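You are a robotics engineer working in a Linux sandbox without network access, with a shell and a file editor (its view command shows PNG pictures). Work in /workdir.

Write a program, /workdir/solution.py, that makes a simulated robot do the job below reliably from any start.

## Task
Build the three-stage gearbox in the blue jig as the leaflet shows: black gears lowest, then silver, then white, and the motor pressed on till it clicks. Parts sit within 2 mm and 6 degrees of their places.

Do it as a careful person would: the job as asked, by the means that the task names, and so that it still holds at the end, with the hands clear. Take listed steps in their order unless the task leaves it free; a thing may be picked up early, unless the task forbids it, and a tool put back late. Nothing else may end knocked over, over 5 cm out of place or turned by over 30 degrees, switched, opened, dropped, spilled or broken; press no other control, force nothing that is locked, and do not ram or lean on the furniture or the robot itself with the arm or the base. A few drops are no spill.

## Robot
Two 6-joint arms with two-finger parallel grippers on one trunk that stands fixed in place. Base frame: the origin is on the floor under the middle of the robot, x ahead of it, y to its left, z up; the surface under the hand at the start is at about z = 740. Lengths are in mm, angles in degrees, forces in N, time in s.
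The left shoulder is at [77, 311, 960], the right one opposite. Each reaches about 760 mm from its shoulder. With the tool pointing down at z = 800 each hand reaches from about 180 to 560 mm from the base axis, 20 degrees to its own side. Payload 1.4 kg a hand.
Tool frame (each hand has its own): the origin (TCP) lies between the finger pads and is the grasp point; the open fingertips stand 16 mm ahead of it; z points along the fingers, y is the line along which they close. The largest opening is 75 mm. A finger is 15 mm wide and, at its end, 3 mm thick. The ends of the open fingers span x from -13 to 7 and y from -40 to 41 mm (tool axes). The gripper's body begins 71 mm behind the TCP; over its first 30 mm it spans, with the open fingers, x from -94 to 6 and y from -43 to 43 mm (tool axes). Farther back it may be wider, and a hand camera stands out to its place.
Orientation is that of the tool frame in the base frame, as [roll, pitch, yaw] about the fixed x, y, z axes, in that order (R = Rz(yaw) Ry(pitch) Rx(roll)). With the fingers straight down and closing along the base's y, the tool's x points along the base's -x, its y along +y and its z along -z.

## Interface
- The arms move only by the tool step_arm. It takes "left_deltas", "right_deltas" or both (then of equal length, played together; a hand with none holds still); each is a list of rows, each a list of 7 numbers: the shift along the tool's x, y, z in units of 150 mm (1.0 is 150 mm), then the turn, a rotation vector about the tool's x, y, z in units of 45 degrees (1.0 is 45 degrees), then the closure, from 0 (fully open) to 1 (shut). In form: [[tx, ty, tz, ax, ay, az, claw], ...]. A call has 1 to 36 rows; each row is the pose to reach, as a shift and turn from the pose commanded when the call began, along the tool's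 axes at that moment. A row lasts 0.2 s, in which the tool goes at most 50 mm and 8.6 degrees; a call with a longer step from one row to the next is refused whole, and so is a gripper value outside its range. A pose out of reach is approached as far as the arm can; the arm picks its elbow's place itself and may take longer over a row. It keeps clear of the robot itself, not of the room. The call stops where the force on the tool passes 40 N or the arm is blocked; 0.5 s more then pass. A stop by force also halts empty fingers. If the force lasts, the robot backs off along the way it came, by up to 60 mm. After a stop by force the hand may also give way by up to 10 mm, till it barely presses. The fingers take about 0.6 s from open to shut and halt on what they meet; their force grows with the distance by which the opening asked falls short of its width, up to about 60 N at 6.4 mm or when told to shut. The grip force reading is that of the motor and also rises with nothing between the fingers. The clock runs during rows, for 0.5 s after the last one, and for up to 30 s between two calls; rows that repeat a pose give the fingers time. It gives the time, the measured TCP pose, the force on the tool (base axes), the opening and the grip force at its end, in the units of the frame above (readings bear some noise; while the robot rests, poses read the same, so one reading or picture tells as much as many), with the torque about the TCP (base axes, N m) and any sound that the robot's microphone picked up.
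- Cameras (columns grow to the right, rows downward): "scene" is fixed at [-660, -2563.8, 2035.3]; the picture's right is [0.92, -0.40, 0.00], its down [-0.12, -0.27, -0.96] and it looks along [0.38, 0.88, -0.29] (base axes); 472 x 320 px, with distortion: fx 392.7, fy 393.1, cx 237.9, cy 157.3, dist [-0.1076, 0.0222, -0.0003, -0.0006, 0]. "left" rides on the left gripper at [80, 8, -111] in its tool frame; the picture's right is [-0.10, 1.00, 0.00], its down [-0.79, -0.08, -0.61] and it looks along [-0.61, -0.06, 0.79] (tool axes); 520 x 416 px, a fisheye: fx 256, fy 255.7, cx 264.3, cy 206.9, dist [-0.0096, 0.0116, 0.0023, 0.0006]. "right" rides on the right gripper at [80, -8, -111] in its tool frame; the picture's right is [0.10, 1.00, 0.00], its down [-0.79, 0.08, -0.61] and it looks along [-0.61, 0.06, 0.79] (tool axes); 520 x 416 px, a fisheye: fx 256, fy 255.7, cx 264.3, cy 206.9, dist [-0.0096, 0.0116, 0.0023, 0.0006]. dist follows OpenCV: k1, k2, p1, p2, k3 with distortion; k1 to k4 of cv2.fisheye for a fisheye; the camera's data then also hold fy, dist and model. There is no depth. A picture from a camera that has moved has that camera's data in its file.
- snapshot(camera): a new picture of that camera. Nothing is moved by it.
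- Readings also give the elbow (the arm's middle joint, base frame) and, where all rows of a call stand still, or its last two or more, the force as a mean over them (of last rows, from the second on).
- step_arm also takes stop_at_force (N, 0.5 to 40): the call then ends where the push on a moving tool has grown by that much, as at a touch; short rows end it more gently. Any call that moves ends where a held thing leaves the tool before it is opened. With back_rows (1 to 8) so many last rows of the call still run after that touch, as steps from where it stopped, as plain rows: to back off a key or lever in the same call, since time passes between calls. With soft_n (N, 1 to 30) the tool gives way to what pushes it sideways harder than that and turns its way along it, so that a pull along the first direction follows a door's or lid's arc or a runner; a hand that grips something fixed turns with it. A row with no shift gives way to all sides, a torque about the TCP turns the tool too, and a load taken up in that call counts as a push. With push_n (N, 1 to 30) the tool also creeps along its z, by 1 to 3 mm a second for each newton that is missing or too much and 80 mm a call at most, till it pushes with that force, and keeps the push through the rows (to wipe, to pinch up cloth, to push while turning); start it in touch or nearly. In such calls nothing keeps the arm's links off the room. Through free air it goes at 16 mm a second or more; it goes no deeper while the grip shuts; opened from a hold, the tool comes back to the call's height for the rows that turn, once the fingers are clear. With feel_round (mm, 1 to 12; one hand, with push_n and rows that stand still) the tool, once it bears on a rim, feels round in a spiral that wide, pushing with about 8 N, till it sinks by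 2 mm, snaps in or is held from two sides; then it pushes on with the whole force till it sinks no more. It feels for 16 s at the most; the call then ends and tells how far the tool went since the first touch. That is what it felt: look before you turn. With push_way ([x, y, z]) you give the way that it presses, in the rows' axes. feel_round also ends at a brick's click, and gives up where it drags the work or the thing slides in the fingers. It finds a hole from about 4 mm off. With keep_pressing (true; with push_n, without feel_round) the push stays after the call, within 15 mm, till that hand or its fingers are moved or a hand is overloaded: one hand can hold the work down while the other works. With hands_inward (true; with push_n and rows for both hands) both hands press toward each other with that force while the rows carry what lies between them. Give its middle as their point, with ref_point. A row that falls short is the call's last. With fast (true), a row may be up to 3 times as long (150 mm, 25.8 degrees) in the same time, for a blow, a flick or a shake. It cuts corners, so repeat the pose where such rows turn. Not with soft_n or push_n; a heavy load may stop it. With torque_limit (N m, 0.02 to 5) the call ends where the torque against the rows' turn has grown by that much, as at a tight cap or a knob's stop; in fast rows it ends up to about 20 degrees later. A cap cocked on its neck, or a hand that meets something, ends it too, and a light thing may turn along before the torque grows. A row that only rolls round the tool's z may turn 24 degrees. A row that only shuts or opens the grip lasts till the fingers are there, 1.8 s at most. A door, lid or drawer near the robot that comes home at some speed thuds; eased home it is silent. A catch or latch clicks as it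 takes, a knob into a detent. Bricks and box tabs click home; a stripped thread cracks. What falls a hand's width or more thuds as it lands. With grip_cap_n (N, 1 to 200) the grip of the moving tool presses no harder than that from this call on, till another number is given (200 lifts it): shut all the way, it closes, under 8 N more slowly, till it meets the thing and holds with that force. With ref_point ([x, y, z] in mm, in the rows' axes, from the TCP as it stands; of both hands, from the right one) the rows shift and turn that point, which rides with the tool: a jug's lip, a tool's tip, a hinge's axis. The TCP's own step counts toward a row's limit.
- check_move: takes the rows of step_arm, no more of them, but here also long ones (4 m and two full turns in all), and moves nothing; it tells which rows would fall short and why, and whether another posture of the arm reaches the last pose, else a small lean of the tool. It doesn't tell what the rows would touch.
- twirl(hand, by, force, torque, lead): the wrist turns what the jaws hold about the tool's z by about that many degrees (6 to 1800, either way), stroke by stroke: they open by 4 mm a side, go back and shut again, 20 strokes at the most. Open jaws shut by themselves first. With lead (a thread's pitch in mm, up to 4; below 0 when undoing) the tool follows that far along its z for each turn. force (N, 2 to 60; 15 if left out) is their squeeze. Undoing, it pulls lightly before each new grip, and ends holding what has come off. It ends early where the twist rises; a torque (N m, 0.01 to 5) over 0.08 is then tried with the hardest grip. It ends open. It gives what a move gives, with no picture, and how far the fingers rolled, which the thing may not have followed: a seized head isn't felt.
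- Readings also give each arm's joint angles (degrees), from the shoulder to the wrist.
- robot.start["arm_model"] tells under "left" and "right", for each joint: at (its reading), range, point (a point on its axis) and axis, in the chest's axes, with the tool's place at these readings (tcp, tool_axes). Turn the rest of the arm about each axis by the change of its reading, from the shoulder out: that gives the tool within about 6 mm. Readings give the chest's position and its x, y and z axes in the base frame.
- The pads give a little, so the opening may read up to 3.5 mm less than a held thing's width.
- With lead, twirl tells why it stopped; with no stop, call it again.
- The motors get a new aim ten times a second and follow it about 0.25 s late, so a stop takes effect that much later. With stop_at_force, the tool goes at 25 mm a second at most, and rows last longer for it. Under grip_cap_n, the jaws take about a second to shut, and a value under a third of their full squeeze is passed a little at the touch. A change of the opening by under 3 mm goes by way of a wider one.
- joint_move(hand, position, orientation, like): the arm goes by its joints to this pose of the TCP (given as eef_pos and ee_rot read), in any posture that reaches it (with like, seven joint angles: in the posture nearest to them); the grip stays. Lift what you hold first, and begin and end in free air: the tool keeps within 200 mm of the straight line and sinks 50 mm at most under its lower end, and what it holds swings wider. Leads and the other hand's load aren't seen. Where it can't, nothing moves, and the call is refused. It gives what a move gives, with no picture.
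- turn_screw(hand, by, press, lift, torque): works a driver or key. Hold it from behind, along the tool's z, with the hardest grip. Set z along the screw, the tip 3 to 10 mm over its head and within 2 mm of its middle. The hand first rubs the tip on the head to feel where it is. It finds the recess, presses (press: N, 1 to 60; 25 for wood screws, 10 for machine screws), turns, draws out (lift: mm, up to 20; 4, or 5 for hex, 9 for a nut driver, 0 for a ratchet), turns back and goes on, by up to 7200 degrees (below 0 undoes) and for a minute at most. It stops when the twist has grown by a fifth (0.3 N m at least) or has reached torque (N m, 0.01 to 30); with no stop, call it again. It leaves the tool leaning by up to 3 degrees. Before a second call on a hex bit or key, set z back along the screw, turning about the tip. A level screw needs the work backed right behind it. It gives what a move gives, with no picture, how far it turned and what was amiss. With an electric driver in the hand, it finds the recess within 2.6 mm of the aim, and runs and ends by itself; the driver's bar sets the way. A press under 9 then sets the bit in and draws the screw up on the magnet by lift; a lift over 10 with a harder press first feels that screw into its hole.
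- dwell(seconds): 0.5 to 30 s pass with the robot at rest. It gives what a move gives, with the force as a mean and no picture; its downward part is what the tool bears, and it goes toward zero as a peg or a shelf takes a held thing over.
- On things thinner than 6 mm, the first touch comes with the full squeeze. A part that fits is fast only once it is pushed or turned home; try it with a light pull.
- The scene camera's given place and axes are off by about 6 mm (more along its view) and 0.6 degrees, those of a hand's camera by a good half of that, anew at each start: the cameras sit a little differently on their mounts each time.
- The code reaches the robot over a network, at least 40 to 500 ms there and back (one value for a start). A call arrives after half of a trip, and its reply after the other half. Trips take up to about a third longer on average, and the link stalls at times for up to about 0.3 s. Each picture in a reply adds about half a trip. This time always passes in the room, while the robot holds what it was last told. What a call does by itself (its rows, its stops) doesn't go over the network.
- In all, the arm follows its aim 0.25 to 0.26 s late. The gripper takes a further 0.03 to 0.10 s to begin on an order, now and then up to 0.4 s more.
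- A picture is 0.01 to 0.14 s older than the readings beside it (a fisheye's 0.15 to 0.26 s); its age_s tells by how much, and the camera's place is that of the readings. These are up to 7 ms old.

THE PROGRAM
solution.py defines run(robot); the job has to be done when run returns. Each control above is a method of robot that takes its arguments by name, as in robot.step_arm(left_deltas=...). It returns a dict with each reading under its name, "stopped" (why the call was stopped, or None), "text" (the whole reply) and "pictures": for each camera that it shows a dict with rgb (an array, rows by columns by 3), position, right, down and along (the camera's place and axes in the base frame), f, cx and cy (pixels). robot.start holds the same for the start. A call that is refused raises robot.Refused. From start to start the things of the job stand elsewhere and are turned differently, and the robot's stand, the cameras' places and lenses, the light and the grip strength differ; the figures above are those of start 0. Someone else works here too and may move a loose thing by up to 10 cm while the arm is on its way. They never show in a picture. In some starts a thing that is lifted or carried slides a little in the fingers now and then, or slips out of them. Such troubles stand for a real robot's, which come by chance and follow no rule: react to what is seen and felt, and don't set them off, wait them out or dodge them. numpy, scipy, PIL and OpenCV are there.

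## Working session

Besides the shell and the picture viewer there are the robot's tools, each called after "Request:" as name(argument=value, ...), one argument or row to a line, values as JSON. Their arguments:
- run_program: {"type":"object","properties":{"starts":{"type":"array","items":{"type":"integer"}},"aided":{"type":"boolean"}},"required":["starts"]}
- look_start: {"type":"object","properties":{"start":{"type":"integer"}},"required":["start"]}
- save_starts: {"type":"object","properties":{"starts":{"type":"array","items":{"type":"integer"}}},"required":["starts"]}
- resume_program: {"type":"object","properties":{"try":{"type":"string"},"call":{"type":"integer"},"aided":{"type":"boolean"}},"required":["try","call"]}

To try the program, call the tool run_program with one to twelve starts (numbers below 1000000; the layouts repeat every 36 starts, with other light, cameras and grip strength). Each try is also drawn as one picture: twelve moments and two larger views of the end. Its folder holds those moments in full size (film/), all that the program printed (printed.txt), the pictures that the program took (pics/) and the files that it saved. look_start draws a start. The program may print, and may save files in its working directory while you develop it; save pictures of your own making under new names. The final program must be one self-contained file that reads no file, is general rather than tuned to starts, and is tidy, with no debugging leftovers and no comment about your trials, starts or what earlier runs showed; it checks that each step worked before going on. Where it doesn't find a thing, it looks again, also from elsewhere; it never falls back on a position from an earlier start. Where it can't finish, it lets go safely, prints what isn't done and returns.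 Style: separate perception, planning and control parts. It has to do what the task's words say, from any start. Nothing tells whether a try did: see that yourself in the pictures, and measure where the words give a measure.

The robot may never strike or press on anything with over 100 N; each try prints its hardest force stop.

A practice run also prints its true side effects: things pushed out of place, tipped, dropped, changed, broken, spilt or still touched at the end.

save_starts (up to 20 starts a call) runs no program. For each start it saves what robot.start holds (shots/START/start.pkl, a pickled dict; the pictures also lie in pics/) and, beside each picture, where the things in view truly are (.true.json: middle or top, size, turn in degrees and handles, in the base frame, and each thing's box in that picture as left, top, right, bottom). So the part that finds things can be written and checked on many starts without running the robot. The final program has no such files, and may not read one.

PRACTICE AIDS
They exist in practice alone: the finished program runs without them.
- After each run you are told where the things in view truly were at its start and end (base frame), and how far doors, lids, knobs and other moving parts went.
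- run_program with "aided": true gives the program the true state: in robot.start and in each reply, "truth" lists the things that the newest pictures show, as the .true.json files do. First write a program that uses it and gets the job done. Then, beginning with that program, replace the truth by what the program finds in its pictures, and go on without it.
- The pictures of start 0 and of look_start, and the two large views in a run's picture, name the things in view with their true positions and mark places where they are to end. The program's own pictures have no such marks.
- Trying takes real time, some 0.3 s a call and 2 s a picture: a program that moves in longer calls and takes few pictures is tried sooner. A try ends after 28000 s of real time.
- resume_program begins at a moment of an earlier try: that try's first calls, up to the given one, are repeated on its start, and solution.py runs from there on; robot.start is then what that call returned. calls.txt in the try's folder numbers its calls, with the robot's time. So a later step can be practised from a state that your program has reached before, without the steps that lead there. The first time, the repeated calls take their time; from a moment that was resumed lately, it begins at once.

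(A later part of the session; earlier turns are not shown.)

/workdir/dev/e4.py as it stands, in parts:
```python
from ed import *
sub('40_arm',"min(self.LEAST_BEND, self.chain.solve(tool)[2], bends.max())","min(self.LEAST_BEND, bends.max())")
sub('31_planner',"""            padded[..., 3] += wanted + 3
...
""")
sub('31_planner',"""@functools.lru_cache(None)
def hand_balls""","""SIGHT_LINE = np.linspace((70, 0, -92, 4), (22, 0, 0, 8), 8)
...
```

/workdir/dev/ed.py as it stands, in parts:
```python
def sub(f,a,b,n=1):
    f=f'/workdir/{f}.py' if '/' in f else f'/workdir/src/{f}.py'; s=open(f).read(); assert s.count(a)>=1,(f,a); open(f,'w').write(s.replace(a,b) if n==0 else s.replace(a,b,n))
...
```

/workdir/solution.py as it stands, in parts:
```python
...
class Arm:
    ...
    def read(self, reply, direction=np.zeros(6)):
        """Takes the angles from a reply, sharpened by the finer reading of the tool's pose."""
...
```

```bash
cd /workdir; cat src/30_space.py src/31_planner.py
```

```text
# ================================================================ planning

@functools.lru_cache(None)
def hand_balls(opening):
    """The hand as balls in the tool frame: rows of x, y, z and radius."""
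    balls = []
    for z in (15.5, 12.5, 9, 5, 0, -6, -13, -21, -30, -40):
        far, thick = max(-3 - 1.2 * (Gripper.TIP - z), -66), 3 + 0.42 * (Gripper.TIP - z)
        radius = min(0.5 + 0.15 * (Gripper.TIP - z), thick / 2)
        for x in np.linspace(far + radius, 7 - radius, int((7 - far) / (2.5 + 1.3 * radius)) + 2):
            for y in {radius, thick - radius}:
                balls += [(x, side * (opening / 2 + y), z, radius) for side in (-1, 1)]
    half = max(45, opening / 2 + 42)
    balls += [(x, y, z, 14) for x in (-85, -60, -35, -8) for y in np.linspace(14 - half, half - 14, 6) for z in (-54, -80)]
    balls += [(-44, 0, z, 42) for z in (-110, -140, -170)]
    return np.array(balls + [(82, y, -115, 16) for y in (-8, 8)] + [(x, 0, -125, 14) for x in (15, 40, 60)])


def arm_balls(chain, q):
    """The links from the shoulder to the wrist as balls in the base frame, for many postures."""
    frames = chain.frames(q)
    joints = [f[..., :3, 3] for f in frames[1:5]]
    centres = [a + (b - a) * t for a, b in zip(joints, joints[1:]) for t in (0, .25, .5, .75)] + [joints[-1]]
    centres = np.stack(centres, -2)
    return np.concatenate([centres, np.full(centres.shape[:-1] + (1,), 48.0)], -1)


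def placed(balls, poses):
    """Balls moved by each of many poses."""
    centres = balls[:, :3] @ poses[:, :3, :3].transpose(0, 2, 1) + poses[:, None, :3, 3]
    return np.concatenate([centres, np.broadcast_to(balls[:, 3:], centres.shape[:2] + (1,))], -1)


def clearance(balls, things, limit=30.0):
    """The least distance of each set of balls from the table and the things, up to a limit."""
    flat = balls.reshape(-1, 4)
    gap = np.minimum(flat[:, 2] - flat[:, 3] - TABLE, limit)
    low, high = flat[:, :3].min(0) - flat[:, 3].max() - limit, flat[:, :3].max(0) + flat[:, 3].max() + limit
    for thing in things:
        shape, pose = thing.kind.shape, thing.pose
        rims = apply(pose, shape.rims)
        if (rims.max(0) > low).all() and (rims.min(0) < high).all():
            outside = np.maximum(rims.min(0) - flat[:, :3], flat[:, :3] - rims.max(0))
            near = np.maximum(np.maximum(outside[:, 0], outside[:, 1]), outside[:, 2]) - flat[:, 3] < gap
            gap[near] = np.minimum(gap[near], shape.distance(apply(inverse(pose), flat[near, :3])) - flat[near, 3])
    return gap.reshape(balls.shape[:-1]).min(-1)


def hand_pose(chain, azimuth, radius, z, pitch, roll=0.0):
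    """A tool pose in the arm's own polar terms; pitch leans the fingers outward."""
    return shift(*chain.base[:2]) @ turn('z', azimuth) @ shift(radius, 0, z) @ turn('y', 180 - pitch) @ turn('z', -roll)


def grasp_pose(angle, pitch, lowest):
    """The tool's pose in a part's frame: closing level across its axis, the fingertips reaching
    down to lowest."""
    pitch = np.asarray(pitch, float)
    beside = 4.5 * np.clip(1 - pitch / 50, -1, 1)
    raised = 10 * np.sin(np.maximum(-pitch, 0) * RAD)
    return turn('z', angle) @ shift(-beside, 0, lowest + raised) @ turn('y', 180 - pitch) @ shift(*-Gripper.CORNER)


@dataclass
class Plan:
    """Which arm takes a part, and the tool's pose in the part's frame. With a relay the part is
    to be set down at that pose for a better grip; with a stroke it is only raked along by that shift."""
    cost: float
    arm: object
    grasp: np.ndarray
    relay: np.ndarray = None
    stroke: np.ndarray = None


class Planner:
    """Rates hand poses by reach, posture and clearance, and chooses grasps and routes by that."""
    ANGLES, PITCHES = np.arange(0, 360, 10), np.array([-24, -17, -10, 0, 8, 15, 22, 29, 36, 42, 47, 51, 62, 75, 90])
    PICK_GAP, RELEASE_GAP = 14, 8
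    LAST_RESORT, OUT_OF_QUESTION = 100, 150

    def __init__(self, bench, arms):
        self.bench, self.arms = bench, arms
        self.grasps = {kind: grasp_pose(*np.meshgrid(self.ANGLES, self.PITCHES), kind.grip_height) for kind in PARTS}
        self.fouling = {kind: self.fouls(kind) for kind in PARTS}

    def fouls(self, kind):
        """The cost of each grasp for coming near the part itself elsewhere than at the pads."""
        grasps = shift(z=TABLE + 100) @ self.grasps[kind]
        balls = placed(hand_balls(kind.width + 8), grasps.reshape(-1, 4, 4))
        gap = clearance(balls, [Thing(kind, shift(z=TABLE + 100))], 4).reshape(grasps.shape[:2])
        return np.where(gap > 1.5, (4 - gap) ** 2 / 2, np.inf)

    def obstacles(self, but=None):
        return [thing for thing in self.bench.things if thing is not but and not thing.holder] + [Thing(STAND, np.eye(4))]

    def posture_costs(self, tools, precise, only=None):
        """The cost of tool poses for each arm. Fitting a part wants a bent elbow and a steep view."""
        costs = []
        for arm in [only] if only else self.arms:
            foot = inverse(arm.sensor.foot())
            q, above = arm.chain.solve(foot @ tools), arm.chain.solve(foot @ shift(z=45) @ tools)
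            margin = np.minimum(arm.chain.margin(q), arm.chain.margin(above))
            lean = 180 - tilt_of(tools)
            cost = (q[..., 4] / 30) ** 2 + (q[..., 5] / 65) ** 2 + (np.maximum(22 - margin, 0) / 5) ** 2
            cost += (np.maximum(lean - 38, 0) / 8) ** 2 + (np.maximum(30 - q[..., 2], 0) / 8) ** 2
            cost += (np.arcsin(tools[..., 2, 1].clip(-1, 1)) / RAD / 12) ** 2
            if precise:
                cost += ((lean - 10) / 11) ** 2 + (np.maximum(48 - q[..., 2], 0) / 8) ** 2
            costs.append(np.where(margin > 4, cost, np.inf))
        return np.array(costs)

    def costs(self, tools, part, opening, precise=False, only=None):
        """The cost of tool poses for each arm, with the fingers that far open."""
        costs = self.posture_costs(tools, precise, only)
        worth = costs.min(0) < min(costs.min() + 90, self.OUT_OF_QUESTION)
        crowding = np.full(worth.shape, np.inf)
        if worth.any():
            balls = placed(hand_balls(min(opening, Gripper.WIDEST)), tools[worth])
            gap = clearance(balls, self.obstacles(part), 2)
            wanted = np.clip(1.5 + 0.3 * (Gripper.TIP - hand_balls(0)[:, 2]), 0, 8)
            padded = placed(hand_balls(min(opening, Gripper.WIDEST)), shift(z=4) @ tools[worth])
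            padded[..., 3] += wanted + 3
            hidden = clearance(placed(SIGHT_LINE, shift(z=10) @ tools[worth]), self.obstacles(part), 0)
            crowding[worth] = (clearance(padded, self.obstacles(part), 0) / 2.5) ** 2 + 6 * np.maximum(1 - gap, 0) ** 2 - hidden
        return costs + crowding

    @staticmethod
    def best_turn(kind, costs):
        """For each grasp angle, the least cost over the turns that leave the part looking the same."""
        return np.min([np.roll(costs, -k, -1) for k in range(0, 36, int(kind.period) // 10 or 1)], 0)

    def plan(self, part, goal, relays=0):
        """The best way to take a part to a goal pose; each relay so far makes another dearer."""
        kind, grasps = part.kind, self.grasps[part.kind]
        pick = self.costs(part.pose @ grasps, part, kind.width + self.PICK_GAP) + self.fouling[kind]
        pick += np.array([length(part.pose[:3, 3] - arm.tool()[:3, 3]) > 120 for arm in self.arms])[:, None, None]
        fit = self.best_turn(kind, self.costs(shift(z=3) @ goal @ grasps, part, kind.width + self.RELEASE_GAP, True) + self.fouling[kind])
        plans = [self.cheapest(kind, pick + fit)]
        detour = (12 if kind in (SPINDLE, MOTOR) else 6) * (1 + 2 * relays)
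        if plans[0].cost > pick.min() + fit.min() + detour:
            plans += self.relays(part, pick, fit, detour)
        if tilt_of(part.pose) > 10 and not min(plan.cost for plan in plans) < pick.min() + 40:
            plans += self.hauls(part, pick, fit, 4 * detour)
        if not min(plan.cost for plan in plans) < self.LAST_RESORT:
            plans += [self.rake(part, arm) for arm in self.arms]
        best = min(plans, key=lambda plan: plan.cost)
        if not best.cost < self.OUT_OF_QUESTION:
            raise Setback(f'no grasp reaches the {kind.name}')
        return best

    def cheapest(self, kind, costs, relay=None):
        arm, pitch, angle = np.unravel_index(costs.argmin(), costs.shape)
        return Plan(costs.min(), self.arms[arm], self.grasps[kind][pitch, angle], relay)

    def free_spots(self, part):
        """Places on the bare mat with room for a part."""
        spots = np.dstack(np.mgrid[260:680:40, -400:401:40]).reshape(-1, 2)
        balls = np.c_[spots, np.full(len(spots), TABLE + 10), np.zeros(len(spots))]
        room = np.min([other.kind.shape.distance(apply(inverse(other.pose), balls[:, :3] - (0, 0, 8)))
                       for other in self.obstacles(part)], 0)
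        return spots[np.minimum(room, self.bench.table.margin(spots) - 30) > part.kind.shape.radius + 22]

    def relays(self, part, pick, fit, detour):
        """Plans that set the part down where another grasp, or the other arm, can take over."""
        kind, grasps = part.kind, self.grasps[part.kind]
        rolled = (np.arange(36)[:, None] + np.arange(36)) % 36

        def plan_for(spot, there):
            there = there[..., rolled].transpose(2, 0, 1, 3)
            totals = (there + pick).min((1, 2, 3)) + (there + fit).min((1, 2, 3))
            yaw = totals.argmin()
            plan = self.cheapest(kind, there[yaw] + pick, spot @ turn('z', self.ANGLES[yaw]))
            plan.cost = totals[yaw] + detour
            return plan

        spots = [shift(*spot, TABLE) for spot in self.free_spots(part)]
        spots.sort(key=lambda spot: plan_for(spot, self.posture_costs(spot @ grasps, False)).cost)
        return [plan_for(spot, self.costs(spot @ grasps, part, kind.width + self.PICK_GAP)) for spot in spots[:6]]

    def hauls(self, part, pick, fit, detour):
        """Plans that take a toppled part, as it lies, to where it can be taken up better."""
        kind, grasps = part.kind, self.grasps[part.kind]
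        lying = shift(*-part.middle()[:2], -self.bench.floor(part.middle()) + TABLE) @ part.pose

        def plan_for(pose, there):
            plan = self.cheapest(kind, there + pick, pose)
            plan.cost += (there + fit).min() + detour
            return plan

        spots = sorted(self.free_spots(part), key=lambda spot: min(length(spot - arm.chain.base[:2]) for arm in self.arms))
        poses = [shift(*spot) @ turn('z', yaw) @ lying for spot in spots[:60:6] for yaw in self.ANGLES[::3]]
        poses.sort(key=lambda pose: plan_for(pose, self.posture_costs(pose @ grasps, False) + self.fouling[kind]).cost)
        return [plan_for(pose, self.costs(pose @ grasps, part, kind.width + self.PICK_GAP)) for pose in poses[:8]]

    def rake(self, part, arm):
        """The plan that hooks shut fingers over a part's top edge, to draw it nearer or onto its foot."""
        outward = part.middle() - arm.chain.base
        way = turn('z', heading(-part.pose[:3, 2] if tilt_of(part.pose) > 10 else -outward))[:3, 0]
        rims = apply(part.pose, part.kind.shape.rims)
        hook = rims[np.argmax(rims[:, 2] - 0.3 * rims @ way)] - 2 * way
        pitches, rolls = np.meshgrid(range(0, 76, 3), range(-90, 91, 15))
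        tools = shift(*hook) @ turn('z', heading(outward)) @ turn('y', 180 - pitches) @ turn('z', rolls) @ shift(*-Gripper.CORNER)
        costs = self.costs(tools, part, 0, only=arm)[0] + self.posture_costs(shift(*45 * way) @ tools, False, arm)[0] / 4
        best = np.unravel_index(costs.argmin(), costs.shape)
        return Plan(self.LAST_RESORT + costs[best] / 4, arm, inverse(part.pose) @ tools[best], stroke=45 * way)

    def best_pose(self, arm, part, poses, precise):
        """Of some poses for a held part, the one that suits its arm best."""
        costs = self.costs(poses @ inverse(part.place), part, part.kind.width + self.RELEASE_GAP, precise, arm)
        if not costs.min() < self.OUT_OF_QUESTION:
            raise Setback(f'the {part.kind.name} lies badly in the hand')
        return poses[costs.argmin()]

    def spare_pose(self, arm, part):
        """A place on the mat where a held part can be set down."""
        poses = shift(*self.free_spots(part).T, TABLE + 3)[:, None] @ turn('z', self.ANGLES[::2])
        poses = poses.reshape(-1, 4, 4)
        poses = poses[self.posture_costs(poses @ inverse(part.place), False, arm)[0].argsort()[:200]]
        return shift(z=-3) @ self.best_pose(arm, part, poses, False)

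    def view(self, arm, point, distance, roll=0, pitch=10, off_axis=10):
        """A posture whose camera sees a point from a distance, at an angle off the tool's axis."""
        for lean in range(pitch, pitch + 45, 5):
            tool = turn('z', heading(point - arm.chain.base)) @ turn('y', 180 - lean) @ turn('z', -roll)
            seen = arm.sensor.mount[:3, 3] + distance * turn('y', -off_axis)[:3, 2]
            tool = shift(*point) @ tool @ shift(*-seen)
            q = arm.chain.solve(tool)
            if arm.chain.margin(q) > 8 and tool[2, 3] > TABLE + 110 and self.gaps(arm, [q, q])[0].min() > 25:
                return q
        return None

    def gaps(self, arm, postures):
        """The clearance of an arm and its load along a joint path, and the tool's travel along it."""
        true = [arm.sensor.true_angles(q) for q in postures]
        path = np.vstack([np.linspace(a, b, int(3 * arm.rows_needed(a, b)) + 2) for a, b in zip(true, true[1:])])
        tools = arm.sensor.foot() @ arm.chain.tool(path)
        balls = [hand_balls(round(max(arm.opening, arm.asked_opening)))]
        for part in self.bench.things:
            if part.holder is arm.sensor:
                balls.append(np.pad(apply(part.place, part.kind.shape.rims[::2]), ((0, 0), (0, 1))))
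        obstacles = self.obstacles()
        gaps = np.minimum(clearance(placed(np.vstack(balls), tools), obstacles), clearance(arm_balls(arm.chain, path), obstacles))
        return gaps, np.r_[0, np.cumsum(length(np.diff(tools[:, :3, 3], axis=0)))]

    def route(self, arm, goal):
        """Joint waypoints to a posture that keep clear of everything; the ends may lie close to things."""
        ends = arm.chain.tool(np.array([arm.q, goal]))
        routes = [[]] + [[arm.chain.solve(arm.raised(end, ends[:, 2, 3].max() + lift - end[2, 3], back)) for end in ends]
                         for lift, back in ((0, 0), (30, 0), (60, 0), (100, 0), (60, 60), (140, 30), (120, 110), (200, 60))]
        options = []
        for waypoints in routes:
            waypoints = [q for q in waypoints if arm.chain.margin(q) > 6] + [goal]
            gaps, travel = self.gaps(arm, [arm.q] + waypoints)
            wanted = np.minimum(np.minimum(gaps[0] + 0.2 * travel, gaps[-1] + 0.2 * (travel[-1] - travel)) - 2, 26)
            options.append((np.max(wanted - gaps), waypoints))
            if options[-1][0] <= 0:
                break
        lack, waypoints = min(options, key=lambda option: option[0])
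        if lack > 18:
            raise Setback('there is no clear way for the arm')
        return waypoints
```

```bash
cd /workdir; cat src/40_arm.py; cat dev/tr.py; cat dev/ed.py
```

```text
# ================================================================ control

class Drive:
    """What an arm's motors have been told, and how far they rest behind it.

    A joint stops short by its friction, against the way it last went, and sags under the load
    in the hand. Both are learnt from the moves, and so is the command itself, which the robot
    changes when a move is stopped or falls short.
    """
    STIFFNESS = np.array([80, 76, 76, 11, 10, 10])
    SAG = np.array([0, -.13, -.12, 0, 0, 0])
    SCATTER = np.array([.15, .35, .5, .3, .2, .15])

    def __init__(self, chain, q):
        self.chain, self.command = chain, q.copy()
        self.friction, self.mass = np.array([.38, 1.38, .88, .68, .6, .68]), 0.0
        self.belief = Belief()
        self.belief.reset(self, np.diag([.1] * 6 + [0] * 7) ** 2)

    def correct(self, change):
        self.friction = self.friction + change[:6]
        self.command = self.command - change[6:12]
        self.mass += change[12]

    def sag(self, q):
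        """The lag of each joint under one kilogram in the hand."""
        lever = self.chain.jacobian(q, self.chain.tool(q)[:3, 3])[2] / RAD / 1000
        return 9.81 * lever / self.STIFFNESS / RAD

    def aim(self, q, direction=0):
        """The command under which joints that go in a direction come to rest at q."""
        return q + self.friction * direction + self.SAG + self.mass * self.sag(q)

    def learn(self, q, direction, lead):
        """Learns from where joints came to rest, under a command that led the present one."""
        went = direction != 0
        rows = np.c_[np.diag(direction), np.eye(6), self.sag(q)]
        residual = np.clip(self.command + lead - self.aim(q, direction), -2.5, 2.5)
        self.belief.update(rows[went], residual[went], np.diag(self.SCATTER[went] ** 2))

    def load(self, mass):
        self.mass = mass
        self.belief.fade(self, slice(12, 13), np.zeros(1), (0.15 * mass) ** 2)

    def lose_track(self, q):
        self.command = self.aim(q)
        self.belief.fade(self, slice(6, 12), np.zeros(6), self.friction ** 2)


class Arm:
    """Moves one arm by joint paths, and leaves its motors slack within their friction."""
    ROW_SHIFT, ROW_TURN, MOST_ROWS, LEAST_BEND = 46.0, 8.0, 36, 24
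    PULSE_START, PULSE_GAIN = np.array([.72, 1.6, 1.1, .8, .78, .75]), 0.7
    PULSE_SCATTER = np.array([.12, .3, .35, .09, .07, .1])

    def __init__(self, robot, name, belief):
        self.robot, self.name = robot, name
        self.side = 1 if name == 'left' else -1
        model = robot.start['arm_model'][name]
        self.chain = Chain(model, np.round(robot.start['chest position']))
        self.q, self.play = self.chain.angles(model['at']), np.zeros(6)
        mount = inverse(self.stated_tool(robot.start)) @ Picture.stated_pose(robot.start['pictures'][name])
        self.sensor = Sensor(self.chain, self.q, mount, belief)
        self.drive = Drive(self.chain, self.q)
        self.pulse_start = np.tile(self.PULSE_START, (2, 1))
        self.dip_lack, self.asked_opening, self.clicked = 0.2, Gripper.WIDEST, False
        self.read(robot.start)

    def stated_tool(self, reply):
        roll, pitch, yaw = reply[self.name + '_ee_rot']
        return shift(*reply[self.name + '_eef_pos']) @ turn('z', yaw) @ turn('y', pitch) @ turn('x', roll)

    def read(self, reply, direction=np.zeros(6)):
        """Takes the angles from a reply, sharpened by the finer reading of the tool's pose."""
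        self.reply = reply
        self.opening, self.squeeze = reply[self.name + '_gripper_width'], reply[self.name + '_finger_force']
        q, tool = self.chain.angles(reply[self.name + '_joint angles']), self.stated_tool(reply)
        weights = np.array([.4] * 3 + [.7] * 3)
        jacobian = self.chain.jacobian(q, tool[:3, 3]) * weights[:, None]
        error = difference(tool, self.chain.tool(q)) * weights
        q = q + np.linalg.solve(jacobian.T @ jacobian + np.eye(6), jacobian.T @ error)
        crossed = (q - self.q) * (abs(q - self.q) > 0.12) / Sensor.HALF_PLAY
        self.play = np.where(direction, direction, np.clip(self.play + crossed, -1, 1))
        self.q = q
        self.sensor.moved_to(q, self.play)

    def call(self, control, **arguments):
        """Calls one of the robot's controls, and listens for a latch."""
        try:
            reply = getattr(self.robot, control)(**arguments)
        except self.robot.Refused as refusal:
            raise Setback(f'the robot refused: {refusal}') from refusal
        self.clicked |= any(sound in str(reply.get('heard')) for sound in ('snap', 'click'))
        return reply

    def tool(self):
        """Where the tool truly is."""
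        return self.sensor.present_tool()

    def picture(self):
        """A picture taken once the joints have stopped creeping."""
        for _ in range(3):
            before = self.tool()
            self.read(self.call('dwell', seconds=0.5))
            if length((self.tool() - before)[:3, 3]) < 0.8:
                break
        return Picture(self.call('snapshot', camera=self.name)['pictures'][self.name], self.sensor, self.opening)

    def rows_needed(self, start, end):
        poses = self.chain.tool(np.linspace(start, end, 5))
        steps = np.array([difference(b, a) for a, b in zip(poses, poses[1:])])
        return 4 * max(length(steps[:, :3]).max() / self.ROW_SHIFT, length(steps[:, 3:]).max() / self.ROW_TURN)

    def send(self, commands, direction=np.zeros(6)):
        """Plays joint commands, one a row, with more rows between those that lie far apart."""
        rows = [self.drive.command]
        for command in commands:
            count = max(1, int(np.ceil(self.rows_needed(rows[-1], command))))
            rows += list(np.linspace(rows[-1], command, count + 1)[1:])
        closure = float(np.clip(1 - self.asked_opening / Gripper.WIDEST, 0, 1))
        for first in range(1, len(rows), self.MOST_ROWS):
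            part = np.array(rows[first:first + self.MOST_ROWS])
            poses = inverse(self.chain.tool(self.drive.command)) @ self.chain.tool(part)
            deltas = [[*map(float, difference(p, np.eye(4)) / np.repeat([150, 45], 3)), closure] for p in poses]
            reply = self.call('step_arm', **{self.name + '_deltas': deltas})
            self.drive.command = part[-1]
            self.read(reply, direction)
            if reply['stopped'] or 'out of reach' in reply['text']:
                self.drive.lose_track(self.q)
                if reply['stopped'] or np.ptp(rows, 0).any():
                    raise Setback(reply['stopped'] or 'a move fell short')

    def follow(self, path, rest=1, free=True):
        """Goes through joint angles, one set a row. Moves in free air teach the drive."""
        commands, previous = [], self.q
        direction, travel = np.zeros(6), np.zeros(6)
        for q in path:
            travel = np.where((q - previous) * travel < 0, 0, travel) + q - previous
            direction = np.where(abs(travel) > 0.1, np.sign(travel), direction)
            if not commands:
                commands.append(self.drive.aim(self.q, direction))
            commands.append(self.drive.aim(q, direction))
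            previous = q
        if abs(path[-1] - self.q).max() > 10:
            self.pulse_start[:] = self.PULSE_START
        lead = direction * self.drive.friction
        direction = direction * (abs(travel) > 0.8)
        self.send(commands + commands[-1:] * rest + [commands[-1] - lead], direction)
        if free and direction.any():
            self.drive.learn(self.q, direction, lead)

    def move(self, *waypoints, speed=0.9, **options):
        """Goes through joint waypoints, gently at the start and at the end."""
        points = np.array([self.q, *waypoints])
        marks = np.cumsum([0] + [self.rows_needed(a, b) + 1e-6 for a, b in zip(points, points[1:])])
        ramp = 3
        count = max(2, int(np.ceil(marks[-1] / speed + ramp - 1)))
        pace = np.minimum(np.minimum(np.arange(count) + 1, count - np.arange(count) - .5), ramp)
        progress = np.cumsum(pace) / pace.sum() * marks[-1]
        self.follow(np.array([np.interp(progress, marks, joint) for joint in points.T]).T, **options)

    def aim(self, tool):
        """The motor angles for a true pose of the tool, approached from here."""
        travel = self.sensor.solve(tool, self.play) - self.q
        return self.sensor.solve(tool, np.where(abs(travel) > 0.15, np.sign(travel), self.play))

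    def glide(self, goal, speed=0.5, **options):
        """Takes the tool to a pose along a straight line."""
        tool = self.tool()
        twist = difference(goal, tool)
        count = int(length(twist[:3]) / 15) + 1
        self.move(*[self.aim(nudged(tool, twist * (k + 1) / count)) for k in range(count)], speed=speed, **options)

    def error(self, goal, point):
        """The twist about a point that would take the tool to a pose."""
        tool = self.tool()
        return carried(point - tool[:3, 3]) @ difference(goal, tool)

    def best_step(self, error, jacobian):
        """The step of those joints whose gain is worth their scatter."""
        scatter = (self.PULSE_SCATTER * length(jacobian.T)) ** 2
        options = [(error @ error, np.zeros(6))]
        for moving in map(np.array, list(itertools.product((False, True), repeat=6))[1:]):
            step = np.zeros(6)
            step[moving] = np.linalg.lstsq(jacobian[:, moving], error, rcond=None)[0]
            options.append((length(error - jacobian @ step) ** 2 + scatter @ (moving * (1 + step ** 2)), step))
        return min(options, key=lambda option: option[0])[1]

    def settle(self, goal, point, weights, tolerance, tries=7):
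        """Brings the tool close to a pose by short pulses, which break a joint loose for a small
        step. The weights turn a twist about the point into a distance; returns what is left."""
        for _ in range(tries):
            error = weights @ self.error(goal, point)
            step = self.best_step(error, weights @ self.chain.jacobian(self.q, point))
            if length(error) < tolerance or not step.any():
                break
            way = np.sign(step)
            wanted = self.q + step + abs(way) * (way - self.play) * Sensor.HALF_PLAY
            if abs(step).max() > 1.2:
                self.move(wanted, speed=0.1)
                continue
            entry = (way > 0).astype(int), np.arange(6)
            pulse = self.drive.aim(self.q) + way * self.pulse_start[entry] + step / self.PULSE_GAIN
            self.send([pulse, pulse, self.drive.aim(wanted)])
            self.pulse_start[entry] += way * np.clip(wanted - self.q, -0.35, 0.35)
        return length(weights @ self.error(goal, point))

    def poise(self, goal, point, height, weights, tolerance, tries):
        """Brings a point in the hand onto the arc along which the shoulder alone would lower the
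        tool to a pose, about that height above it. Returns how far off the arc it stays."""
        arc = self.chain.jacobian(self.q, point)[:, 1]
        arc = arc / arc[2]
        start = nudged(goal, carried(goal[:3, 3] - point) @ arc * height)
        if length(self.error(start, point)[:3]) > 5:
            point = apply(start @ inverse(self.tool()), point)
            self.glide(start, 0.15)
        across = np.eye(6) - np.outer(arc * (1, 1, 0, 1, 1, 1), np.eye(6)[2])
        return self.settle(start, point, np.diag(weights) @ across, tolerance, tries)

    def dip(self, point, depth, free=False):
        """Lowers a point in the hand by the shoulder alone. Friction holds the other joints, so
        the path is known far better than that of a move of all of them."""
        wanted = self.q + np.eye(6)[1] * depth / -self.chain.jacobian(self.q, point)[2, 1]
        step = wanted - self.q + np.eye(6)[1] * self.dip_lack
        self.follow([self.q + step * share for share in (.3, .6, .85, 1)], free=False)
        if free:
            self.dip_lack += np.clip(0.3 * (wanted - self.q)[1], -0.15, 0.15)

    def press(self, point, force):
        """Presses a point in the hand straight down with a force, and lets off again."""
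        torque = -force * self.chain.jacobian(self.q, point)[2] / RAD / 1000
        start = self.drive.aim(self.q, np.eye(6)[1])
        lead = torque / Drive.STIFFNESS / RAD
        self.send([start + lead * share for share in (.3, .6, .85, 1, 1, 1)])
        self.send([self.drive.aim(self.q)])

    def raised(self, tool, height, back=0):
        """A tool pose raised by a height, and drawn back toward the shoulder at least as far as the elbow needs."""
        outward = turn('z', heading(tool[:3, 3] - self.chain.base))[:2, 0]
        poses = shift(*-np.outer(outward, back + np.arange(0, 150, 5)), height) @ tool
        bends = self.chain.solve(poses)[:, 2]
        return poses[np.argmax(bends >= min(self.LEAST_BEND, bends.max()))]

    def rise(self, height, speed=0.25):
        self.glide(self.raised(self.tool(), height), speed)

    def fingertips(self):
        return Gripper.lowest(self.tool())

    def grip(self, opening):
        self.asked_opening = float(np.clip(opening, 0, Gripper.WIDEST))
        self.send([self.drive.command] * 2)
import sys, time
RESUME = None
CAP = 2300
T = dict(robot=None, out=open('trace.txt', 'w'), n=0)
KN = {'gear cover': COVER, 'ball bearing': BEARING, 'output spindle': SPINDLE, 'planet carrier': CARRIER, 'geared motor': MOTOR, 'gear tray': TRAY, 'leaflet': LEAFLET, **{k.name + ' gear': k for k in RINGS}, **{c + ' planet gear': PLANET for c in PLANET_SHADES}}
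def say(*a): print('%4d' % (T['robot'].base + len(T['robot'].log)), *a, file=T['out'], flush=True)
def hook(cls, name):
    def deco(g):
        f = getattr(cls, name); setattr(cls, name, lambda *a, **k: g(f, *a, **k))
    return deco
def truth_of(t):
    rep = next((l[2] for l in T['robot'].log[::-1] if l[0] == 'snapshot'), {})
    c = [u for u in rep.get('truth') or [] if KN.get(u['name']) is t.kind]
    if not c: return ''
    u = min(c, key=lambda u: length(t.middle() - u['centre']))
    return 'TRUE %s %s z%.0f yaw %.0f tilt %.0f' % (u['name'][:2], u['centre'][:2], u['foot_top_z'][0], u['yaw'], u['tilt'])
def pose_of(p): return '%s yaw %.1f tilt %.1f' % (p[:3, 3].round(1), heading(p[:3, 0]), tilt_of(p))
@hook(Arm, 'call')
def _(f, a, c, **k):
    r = f(a, c, **k)
    if r.get('heard'): say('  HEARD', r['heard'])
    if r.get('clock', 0) > CAP: raise TimeoutError('clock cap')
    return r
@hook(Arm, 'picture')
def _(f, a):
    p = f(a); r = T['robot']; p.note = dict(tag=sys._getframe(2).f_code.co_name, arm=a.name, call=len(r.log) - 1, play=a.play.copy(), opening=a.opening, values=a.sensor.values.copy(), things=[], fits=[], known=[(t.kind.name, t.pose.copy(), bool(t.holder), t.fitted) for t in T['bench'].things])
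    if p.note['tag'] == 'look_at_stack' or sys._getframe(3).f_code.co_name == 'check_seat': p.note['tag'] = sys._getframe(3).f_code.co_name
    r.notes.append(p.note); return p
@hook(Bench, 'observe')
def _(f, b, p, t):
    T['fit'] = None; ok = f(b, p, t); fit = T['fit']
    p.note['things'].append((t.kind.name, t.pose.copy())); p.note['values'] = p.sensor.values.copy(); p.note['fits'].append((fit.support, fit.surprise))
    if p.note['tag'] != 'pictures' or not ok: say('     see', p.note['tag'], t.kind.name, '%.2f/%.0f' % (fit.support, fit.surprise), '' if ok else 'BAD', *([pose_of(t.pose), truth_of(t)] if t.holder or not t.fitted and t.kind in PARTS or t.kind.period == 120 else []))
    return ok
@hook(Bench, 'fit')
def _(f, b, p, t, *a): T['fit'] = f(b, p, t, *a); return T['fit']
@hook(Bench, 'misplacement')
def _(f, b, p, t):
    fit, s = f(b, p, t); say('   SEAT', t.kind.name, '%.2f/%.0f' % (fit.support, s), difference(fit.pose, t.pose), pose_of(t.pose), truth_of(t)); p.note['things'].append((t.kind.name, fit.pose.copy())); p.note['fits'].append((fit.support, s))
    return fit, s
@hook(Bench, 'touch_floor')
def _(f, b, t, s): say('    floor %.1f' % (Gripper.lowest(s.present_tool())[2] - t.pose[2, 3])); f(b, t, s)
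@hook(Bench, 'take')
def _(f, b, t, s): say('    take %s tips %.1f' % (t.kind.name, Gripper.lowest(s.present_tool())[2] - t.pose[2, 3])); f(b, t, s)
@hook(Arm, 'settle')
def _(f, a, goal, point, *r, **k):
    n = len(T['robot'].log); e0 = a.error(goal, point); e = f(a, goal, point, *r, **k); say('     settle %.2f in %d' % (e, len(T['robot'].log) - n), e0, a.error(goal, point)); return e
def state():
    s = T['fitter']; return (s.arm.error(s.tool_over(T['seat'], 0), s.tip()) if s.holding and T.get('seat') else s.arm.tool()[:3, 3])
@hook(Arm, 'dip')
def _(f, a, point, depth, **k): z = a.tool()[2, 3]; f(a, point, depth, **k); say('    dip %.1f -> %.1f' % (depth, z - a.tool()[2, 3]), '' if k else state(), 'lack %.2f' % a.dip_lack)
@hook(Arm, 'press')
def _(f, a, point, force, **k):
    try: f(a, point, force, **k)
    finally: say('    press', force, state(), a.clicked)
@hook(Arm, 'grip')
def _(f, a, opening): s = state(); f(a, opening); say('    grip %.1f -> %.1f %.0fN' % (opening, a.opening, a.squeeze), s)
@hook(Arm, 'send')
def _(f, a, *r, **k):
    try: f(a, *r, **k)
    except Setback: say('  STOP', a.q, a.reply['text'].split('chest axes')[1][60:400], '|', a.reply['text'].split('clock')[0][:300]); raise
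@hook(Planner, 'plan')
def _(f, s, part, goal, *r):
    p = f(s, part, goal, *r); say('  plan', part.kind.name, '%.2f' % part.shade, pose_of(part.pose), p.arm.name, 'pitch %.0f cost %.1f' % (180 - tilt_of(part.pose @ p.grasp), p.cost), '' if p.relay is None else 'RELAY ' + pose_of(p.relay), '' if p.stroke is None else 'RAKE'); return p
@hook(Fitter, 'inspect')
def _(f, s):
    part = s.part; r = f(s)
    if not r: say('  GONE', part.kind.name, part.middle(), truth_of(part))
    return r
@hook(Fitter, 'hover')
def _(f, s, seat, entry, *r): T['seat'] = seat; say('   hover', entry, *r, 'q', s.arm.q.round()); f(s, seat, entry, *r)
@hook(Fitter, 'recover')
def _(f, s, **k): say(' RECOVER', k, s.holding); f(s, **k)
_print = print
def print(*a, **k):
    if 'file' not in k and T['robot']: say(' PRINT', *a)
    _print(*a, **k)
@hook(Scout, 'look_everywhere')
def _(f, s, *r): say(' SURVEY'); f(s, *r)
@hook(Fitter, 'fit')
def _(f, s, seat):
    n = s.seats.index(seat); T['fitter'], T['seat'] = s, None
    r = T['robot']; r.checkpoint(n, s); say('== STEP', n, seat.name, 'clock %.0f cpu %.0f' % (s.scout.arms[0].reply['clock'], time.process_time()), [k.name for k in PARTS if s.bench.lacks(k)])
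    return f(s, seat)
@hook(Bench, '__init__')
def _(f, b): f(b); T['bench'] = b
@hook(Scout, 'explore')
def _(f, s):
    j = f(s); say('jig', pose_of(j.pose)); return j
_plain = run
def run(robot):
    T['robot'] = robot
    if not RESUME: return _plain(robot)
    s = robot.restore(*RESUME); T['bench'] = s.bench; s.build(); s.withdraw()
def sub(f,a,b,n=1):
    f=f'/workdir/{f}.py' if '/' in f else f'/workdir/src/{f}.py'; s=open(f).read(); assert s.count(a)>=1,(f,a); open(f,'w').write(s.replace(a,b) if n==0 else s.replace(a,b,n))
def between(f,a,b,new):
    f=f'/workdir/{f}.py' if '/' in f else f'/workdir/src/{f}.py'; s=open(f).read(); i=s.index(a); j=s.index(b,i+1) if b else len(s); open(f,'w').write(s[:i]+new+s[j:])
```

```bash
cd /workdir/dev; python3 - <<'E'
s=open('e4.py').read()
i=s.index("sub('31_planner',\"\"\"@functools")
s="from ed import *\n"+s[i:].replace("sub('31_planner',\"\"\"@functools","sub('30_space',\"\"\"@functools",1)
open('e4b.py','w').write(s)
E
python3 e4b.py && python3 build.py final && python3 -m pyflakes ../solution.py 2>&1 | head; python3 -c "import ast;ast.parse(open('/workdir/solution.py').read())"; cat ../src/22_edges.py ../src/25_search.py
```

```text
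2347 lines
python3.13: No module named pyflakes


EDGE_BIAS = 0.15


def visible_edges(picture, thing, others):
    """Points on a thing's edges that the picture shows: their pixels, their normals there, and
    how far each moves along its normal with a twist of the thing."""
    shape = thing.kind.shape
    step = max(1.8 * picture.pixel_size(thing.pose[:3, 3]), shape.radius / 40)
    points, tangents = shape.outline(apply(inverse(thing.pose), picture.eye), step)
    points, tangents = apply(thing.pose, points), tangents @ thing.pose[:3, :3].T
    seen = picture.shows(points)
    for other in others:
        seen &= picture.cast(other, points - picture.eye, 0.3)[0] > 1
    points, tangents = points[seen], tangents[seen]
    pixels = picture.project(points)
    slopes = picture.project(points[:, None] + 0.1 * np.eye(3)) - pixels[:, None]
    along = np.einsum('ni,nij->nj', tangents, slopes)
    normals = along[:, ::-1] * (1, -1) / (length(along)[:, None] + 1e-9)
    motion = np.einsum('nij,nj->ni', slopes, normals) * 10
    return pixels, normals, np.c_[motion, np.cross(points - thing.pose[:3, 3], motion) * RAD]


def nearest_edges(picture, pixels, normals, spread):
    """The offset along each normal of the best edge within about spread pixels, and its strength."""
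    offsets = np.arange(-2.5 * spread - 2, 2.5 * spread + 2.01, 0.5)
    line = pixels[:, None] + offsets[:, None] * normals[:, None]
    beside = normals[:, None, ::-1] * (1, -1)
    profile = sum(cv2.remap(picture.contrast, (line + k * beside).astype(np.float32), None, cv2.INTER_CUBIC,
                            borderMode=cv2.BORDER_REPLICATE) for k in (-1, 0, 1))
    slope = length(profile[:, 4:] - profile[:, :-4]) / 6
    before, middle, after = slope[:, :-2], slope[:, 1:-1], slope[:, 2:]
    score = middle * ((middle >= before) & (middle > after)) * np.exp(-0.5 * (offsets[3:-3] / spread) ** 2)
    best = np.arange(len(pixels)), score.argmax(1)
    fraction = (before[best] - after[best]) / (2 * (before[best] - 2 * middle[best] + after[best]) - 1e-9)
    return offsets[3:-3][best[1]] + 0.5 * np.clip(fraction, -1, 1), middle[best] * (score[best] > 0)


def coarse_twist(picture, thing, others, prior):
    """The likely twist that shifts the thing's outline onto the picture's strongest edges."""
    middle = apply(thing.pose, thing.kind.shape.middle)
    slopes = (picture.project(middle + np.eye(3)) - picture.project(middle)).T @ carried(middle - thing.pose[:3, 3])[:3]
    spread = slopes @ prior @ slopes.T + np.eye(2)
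    reach = int(min(3 * np.sqrt(spread.diagonal().max()), 40))
    pixels, normals, _ = visible_edges(picture, thing, others)
    if reach < 5 or len(pixels) < 8:
        return np.zeros(6)
    every = len(pixels) // 150 + 1
    pixels, normals = pixels[::every], normals[::every].astype(np.float32)
    shifts = np.mgrid[-reach:reach + 1, -reach:reach + 1].reshape(2, -1).T
    where = (pixels + shifts[:, None]).astype(np.float32)
    smooth = cv2.GaussianBlur(picture.contrast, (0, 0), 0.8)
    slope = sum(cv2.remap(cv2.Sobel(smooth, -1, 1 - k, k), where, None, cv2.INTER_NEAREST) * normals[:, k, None] for k in (0, 1))
    score = np.sqrt(np.minimum(length(slope), 100)).mean(1) * (1 - 0.012 * (shifts @ inverse(spread) * shifts).sum(1))
    return prior @ slopes.T @ inverse(spread) @ shifts[score.argmax()]


@dataclass
class Fit:
    """What a picture tells of a thing's twist, relative to the camera, from its expected pose.
    Its support is the share of the count points on its outline that lie on edges."""
    LEAST_SUPPORT = 0.45
    pose: np.ndarray
    measured: np.ndarray = None
    noise: np.ndarray = None
    support: float = 0.0
    count: int = 0
    surprise: float = np.inf

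    @property
    def good(self):
        return self.support > self.LEAST_SUPPORT and self.surprise < 40


def fit_edges(picture, thing, prior, others=()):
    """Fits a thing's outline to a picture; prior is the covariance of its twist."""
    twist = coarse_twist(picture, thing, others, prior)
    prior_weight = inverse(prior)
    for spread in (3, 2, 1.5, 1.2, 1, 1):
        pixels, normals, jacobian = visible_edges(picture, Thing(thing.kind, nudged(thing.pose, twist)), others)
        if len(pixels) < 12:
            return Fit(thing.pose)
        spread = min(spread, 1 + 2 * np.sqrt((jacobian @ prior * jacobian).sum(1).mean()))
        offsets, strength = nearest_edges(picture, pixels, normals, spread)
        wanted = offsets + jacobian @ twist
        for _ in range(3):
            miss = wanted - jacobian @ twist
            weight = np.minimum(strength / 6, 1) / (1 + (miss / (0.45 * spread)) ** 2) / 0.6 ** 2
            information, pull = jacobian.T * weight @ jacobian, jacobian.T * weight @ wanted
            twist = np.linalg.solve(information + prior_weight, pull)
    pose = nudged(thing.pose, twist)
    ray = apply(pose, thing.kind.shape.middle) - picture.eye
    bias = np.diag([.12 ** 2] * 3 + [(8 / thing.kind.shape.radius) ** 2] * 3)
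    bias[:3, :3] += np.outer(ray, ray) * (EDGE_BIAS / thing.kind.shape.radius) ** 2
    noise = inverse(information + 1e-5 * np.eye(6))
    measured = noise @ (pull + 1e-5 * twist)
    return Fit(pose, measured, noise + bias, np.mean((abs(miss) < 0.8) * np.minimum(strength / 3, 1)), len(pixels),
               measured @ np.linalg.solve(prior + noise + bias, measured))


def ear_yaw(picture, thing, others):
    """The turn about its axis that lays a housing part's ears on the picture's edges."""
    def support(yaw):
        pixels, normals, jacobian = visible_edges(picture, Thing(thing.kind, thing.pose @ turn('z', yaw)), others)
        ear = abs(jacobian[:, 3:] @ thing.pose[:3, 2]) > 1e-3
        if not ear.any():
            return 0
        offsets, strength = nearest_edges(picture, pixels[ear], normals[ear], 1.2)
        return np.sum(np.exp(-(offsets / 1.5) ** 2) * np.sqrt(np.minimum(strength / 8, 1)) - 0.4)

    return max(range(-90, 90, 3), key=support)


def pin_yaw(picture, disc):
    """The turn about its axis that lays a disc's three pins on the picture's small spots."""
    level = np.log(picture.rgb.mean(2) + 15)
    size = int(3.2 / picture.pixel_size(disc.middle())) * 2 + 3
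    spots = cv2.morphologyEx(level, cv2.MORPH_TOPHAT, cv2.getStructuringElement(cv2.MORPH_ELLIPSE, (size, size)))
    spots += cv2.morphologyEx(level, cv2.MORPH_BLACKHAT, cv2.getStructuringElement(cv2.MORPH_ELLIPSE, (size, size)))
    heights = disc.kind.shape.height - np.array([0, 1, 2, 4, 6])
    yaws = np.arange(-60, 300, 3)
    points = np.einsum('aij,hj->ahi', (disc.pose @ turn('z', yaws))[:, :3], np.array([(PIN_CIRCLE, 0, z, 1) for z in heights]))
    strength = cv2.remap(cv2.GaussianBlur(spots, (0, 0), 0.7), np.float32(picture.project(points)), None, cv2.INTER_LINEAR)
    return yaws[np.sqrt(strength).mean(1).reshape(3, -1).sum(0).argmax()]


def attitudes(kind, tilts):
    """The ways in which a kind of thing can stand upright or at some tilts, as rotations."""
    upright = [turn('z', yaw) for yaw in kind.yaws(15 if kind.period == 180 else 360)]
    return upright + [turn('z', way) @ turn('y', tilt) @ turn('z', yaw) for tilt in tilts
                      for way in range(0, 180 if tilt == 90 else 360, 30) for yaw in kind.yaws(45 if kind.period == 180 else 360)]


@dataclass(eq=False)
class Guess:
    """A thing that may lie in a picture, its gain in all pictures, and its gain for each pixel."""
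    thing: Thing
    sight: Sight
    gain: float = 0.0
    density: float = 0.0
    rivals: list = None

    @property
    def upright(self):
        return tilt_of(self.thing.pose) < 5


class Finder:
    """Finds things in pictures by trying their shapes on the colours that nothing else explains."""
    LEAST_DENSITY, SURE_SUPPORT, TILT_DOUBT = 0.7, 0.62, 0.9
    ANY_TILT = range(15, 91, 15)

    def __init__(self, bench, pictures):
        self.bench, self.sights = bench, [Sight(picture) for picture in pictures]
        bench.table.widen(np.vstack([sight.mat_points() for sight in self.sights]))
        for sight in self.sights:
            sight.keep_within(bench.table)
        loose = bench.loose_parts()
        for thing in bench.things:
            if thing not in loose:
                self.explain(thing)
        for part in loose:
            if self.gone(part):
                bench.forget(part)
        for part in bench.loose_parts():
            self.explain(part)

    def explain(self, thing):
        for sight in self.sights:
            sight.explain(thing)

    def gone(self, part):
        """Whether a part is missing from a place that is in plain view."""
        gain = covered = 0
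        for sight in self.sights:
            picture = sight.picture
            if length(part.middle() - picture.eye) < 300 and picture.shows(apply(part.pose, part.kind.shape.rims), 5).all():
                match = sight.match(part, int(8 / picture.pixel_size(part.middle())))
                gain, covered = gain + match[0], covered + match[1]
        return covered > 60 and gain < 0.1 * covered

    def rested(self, kind, attitude, picture, pixel):
        """A thing that rests in an attitude with its middle at a pixel."""
        middle = apply(attitude, kind.shape.middle)
        above = middle[2] - apply(attitude, kind.shape.rims)[:, 2].min()
        point = picture.at_height(pixel, TABLE + 3 + above)
        point = picture.at_height(pixel, self.bench.floor(point) + above)
        return Thing(kind, shift(*(point - middle)) @ attitude)

    def guesses(self, kinds):
        """Lays each kind upright on each patch, and keeps one guess of a kind for each place."""
        materials = {piece.material for kind in kinds for piece in kind.shape.pieces} - {'mirror'}
        options = []
        for sight in self.sights:
            for pixel, area, span in sight.blobs(materials):
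                scale = sight.picture.pixel_size(sight.picture.at_height(pixel, TABLE + 15))
                for kind in kinds:
                    if area * scale ** 2 > 0.7 * min(kind.shape.radius, 45) ** 2:
                        gain, covered, middle = sight.match(self.rested(kind, np.eye(4), sight.picture, pixel), span // 2 + 2)
                        if gain > 0.1 * covered > 0:
                            options.append(Guess(self.rested(kind, np.eye(4), sight.picture, middle), sight, gain))
        kept = []
        for guess in sorted(options, key=lambda option: -option.gain):
            thing = guess.thing
            if not any(other.thing.kind is thing.kind and length(other.thing.middle() - thing.middle()) < 10 for other in kept):
                kept.append(guess)
        return kept

    def weigh(self, guess):
        gain, covered = np.sum([sight.match(guess.thing, 2)[:2] for sight in self.sights], 0)
        guess.gain, guess.density = gain, gain / (covered + 10)

    def try_attitudes(self, guess, tilts):
        """The guess in the attitude that fits best, with the next best ones as its rivals."""
        kind, picture = guess.thing.kind, guess.sight.picture
        pixel = picture.project(guess.thing.middle())
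        slack = int(0.3 * kind.shape.radius / picture.pixel_size(guess.thing.middle())) + 1
        options = []
        for attitude in attitudes(kind, tilts):
            gain, _, middle = guess.sight.match(self.rested(kind, attitude, picture, pixel), slack)
            options.append(Guess(self.rested(kind, attitude, picture, middle), guess.sight, gain))
        options.sort(key=lambda option: -option.gain)
        options = [o for o in options if o.upright][:2] + [o for o in options if not o.upright][:4]
        for option in options:
            self.weigh(option)
            option.rivals = options
        return max(options, key=lambda option: option.gain * (1 if option.upright else self.TILT_DOUBT))

    def find(self, kinds):
        """Adds the things of those kinds that are seen and not yet known, the surest first. Returns their guesses."""
        kinds = [kind for kind in kinds if self.bench.lacks(kind)]
        guesses, found = self.guesses(kinds) if kinds else [], []
        for guess in guesses:
            self.weigh(guess)
        while guesses:
            guess = max(guesses, key=lambda option: option.gain)
            guesses.remove(guess)
            if not self.bench.lacks(guess.thing.kind) or not self.bench.fits_in(guess.thing) or self.bench.doubts(guess.thing):
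                continue
            if not guess.rivals:
                guesses.append(self.try_attitudes(guess, guess.thing.kind.tilts))
            elif guess.density > self.LEAST_DENSITY and (guess.thing.kind is not PLANET or self.outlined(guess)):
                self.adopt(guess.thing, Bench.UPRIGHT if guess.upright else Bench.ASKEW)
                found.append(guess)
                for other in guesses:
                    if length(other.thing.middle() - guess.thing.middle()) < 100:
                        self.weigh(other)
        return found

    def outlined(self, guess):
        """Whether a guess has sharp edges, which a shadow lacks."""
        prior, others = np.diag([1.5, 1.5, 1, 1, 1, 1]) ** 2, self.bench.hiders(guess.sight.picture, guess.thing)
        return any(fit_edges(guess.sight.picture, rival.thing, prior, others).support > 0.6 for rival in (guess, *guess.rivals[:2]))

    def adopt(self, thing, spread):
        thing.shade = np.percentile(np.concatenate([sight.shades(thing) for sight in self.sights] + [[0]]), 60)
        self.bench.add(thing, self.bench.footing(thing, spread))
        self.explain(thing)

    def find_parts(self):
        return self.find(LARGE_PARTS) + self.find(SMALL_PARTS)

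    def find_near(self, kind, point):
        """Adds the part of a kind that lies close to a point, if there is one. Its edges decide how it lies."""
        sight, picture = self.sights[0], self.sights[0].picture
        thing = self.rested(kind, np.eye(4), picture, picture.project(point))
        pixel = sight.match(thing, int(18 / picture.pixel_size(point)))[2]
        options = []
        for tilts, spread in ((kind.tilts, Bench.TILTED), (self.ANY_TILT if kind.period else (), Bench.ASKEW)):
            guess = self.try_attitudes(Guess(self.rested(kind, np.eye(4), picture, pixel), sight), tilts)
            if guess.density > self.LEAST_DENSITY and not any(option[0] > self.SURE_SUPPORT for option in options):
                options += [self.sharpen(rival, Bench.UPRIGHT if rival.upright else spread)
                            for rival in guess.rivals if rival.gain > 0.8 * guess.gain]
        if options:
            _, part, spread = max(options, key=lambda option: option[0])
            if self.bench.fits_in(part):
                self.adopt(part, spread)
                if self.bench.observe(picture, part):
                    return part
                self.bench.forget(part)
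        return None

    def sharpen(self, guess, spread):
        """Turns a guess's ears or pins onto the picture. Returns how well its edges fit, the part and the spread."""
        bench, picture = self.bench, guess.sight.picture
        part = bench.add(guess.thing, bench.footing(guess.thing, spread))
        fit = bench.fit(picture, part)
        if part.kind.period:
            found = Thing(part.kind, fit.pose)
            yaw = pin_yaw(picture, found) if part.kind.period == 120 else ear_yaw(picture, found, bench.hiders(picture, part))
            part.place = fit.pose @ turn('z', yaw)
            fit = bench.fit(picture, part)
        bench.forget(part)
        rests = abs(apply(fit.pose, part.kind.shape.rims)[:, 2].min() - bench.floor(part.middle())) < 7
        return fit.support * (1 if guess.upright else self.TILT_DOUBT * rests * (tilt_of(fit.pose) > 6)), part, spread

    def find_flat(self, kind, material, half_sizes, yaws, offset=0.0):
        """Finds a large thing by the rectangle of its colour on the table, offset along its x."""
        cell, low = 5, np.array([100, -900])
        grid = np.dstack([*np.mgrid[low[0]:1100:cell, low[1]:900:cell], np.full((1000 // cell, 1800 // cell), TABLE + 3)])
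        total, weight = np.zeros(grid.shape[:2]), np.full(grid.shape[:2], 0.3)
        for sight in self.sights:
            pixels = np.float32(sight.picture.project(grid))
            total += cv2.remap(sight.gain(material) / Sight.MOST_GAIN, pixels, None, cv2.INTER_NEAREST)
            weight += cv2.remap(np.float32(sight.open), pixels, None, cv2.INTER_NEAREST)
        reach = int(length(half_sizes) / cell) + 8
        around = np.dstack(np.mgrid[-reach:reach + 1, -reach:reach + 1]) * cell
        options = []
        for yaw in yaws:
            beyond = (abs(around @ turn('z', yaw)[:2, :2]) - half_sizes).max(2)
            pattern = np.float32(np.where(beyond < 0, 1, -1) * (abs(beyond) < 24))
            scores = cv2.filter2D(np.float32(total / weight), -1, pattern, borderType=cv2.BORDER_CONSTANT) / abs(pattern).sum()
            options.append((scores.max(), yaw, low + cell * np.array(np.unravel_index(scores.argmax(), scores.shape))))
        score, yaw, point = max(options, key=lambda option: option[0])
        if score > 0.2:
            thing = self.bench.add(Thing(kind, shift(*point, TABLE) @ turn('z', yaw) @ shift(-offset)), [5, 5, .3, .03, .03, 2])
            for sight in sorted(self.sights, key=lambda sight: length(sight.picture.eye - thing.middle()))[:3]:
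                if kind is not LEAFLET:
                    self.bench.observe(sight.picture, thing)
            self.explain(thing)

    def find_fixtures(self, jig):
        """Finds what stands about besides the parts. The kit plate lies square to the jig."""
        yaw = heading(jig.pose[:3, 0])
        for kind, *description in ((KIT_PLATE, 'cream', (137, 101), yaw + np.arange(-4, 5, 2)),
                                   (TRAY, 'blue', (100, 80), range(0, 180, 3)),
                                   (LEAFLET, 'paper', (70, 210), range(-30, 31, 2), -26)):
            if self.bench.lacks(kind):
                self.find_flat(kind, *description)
```

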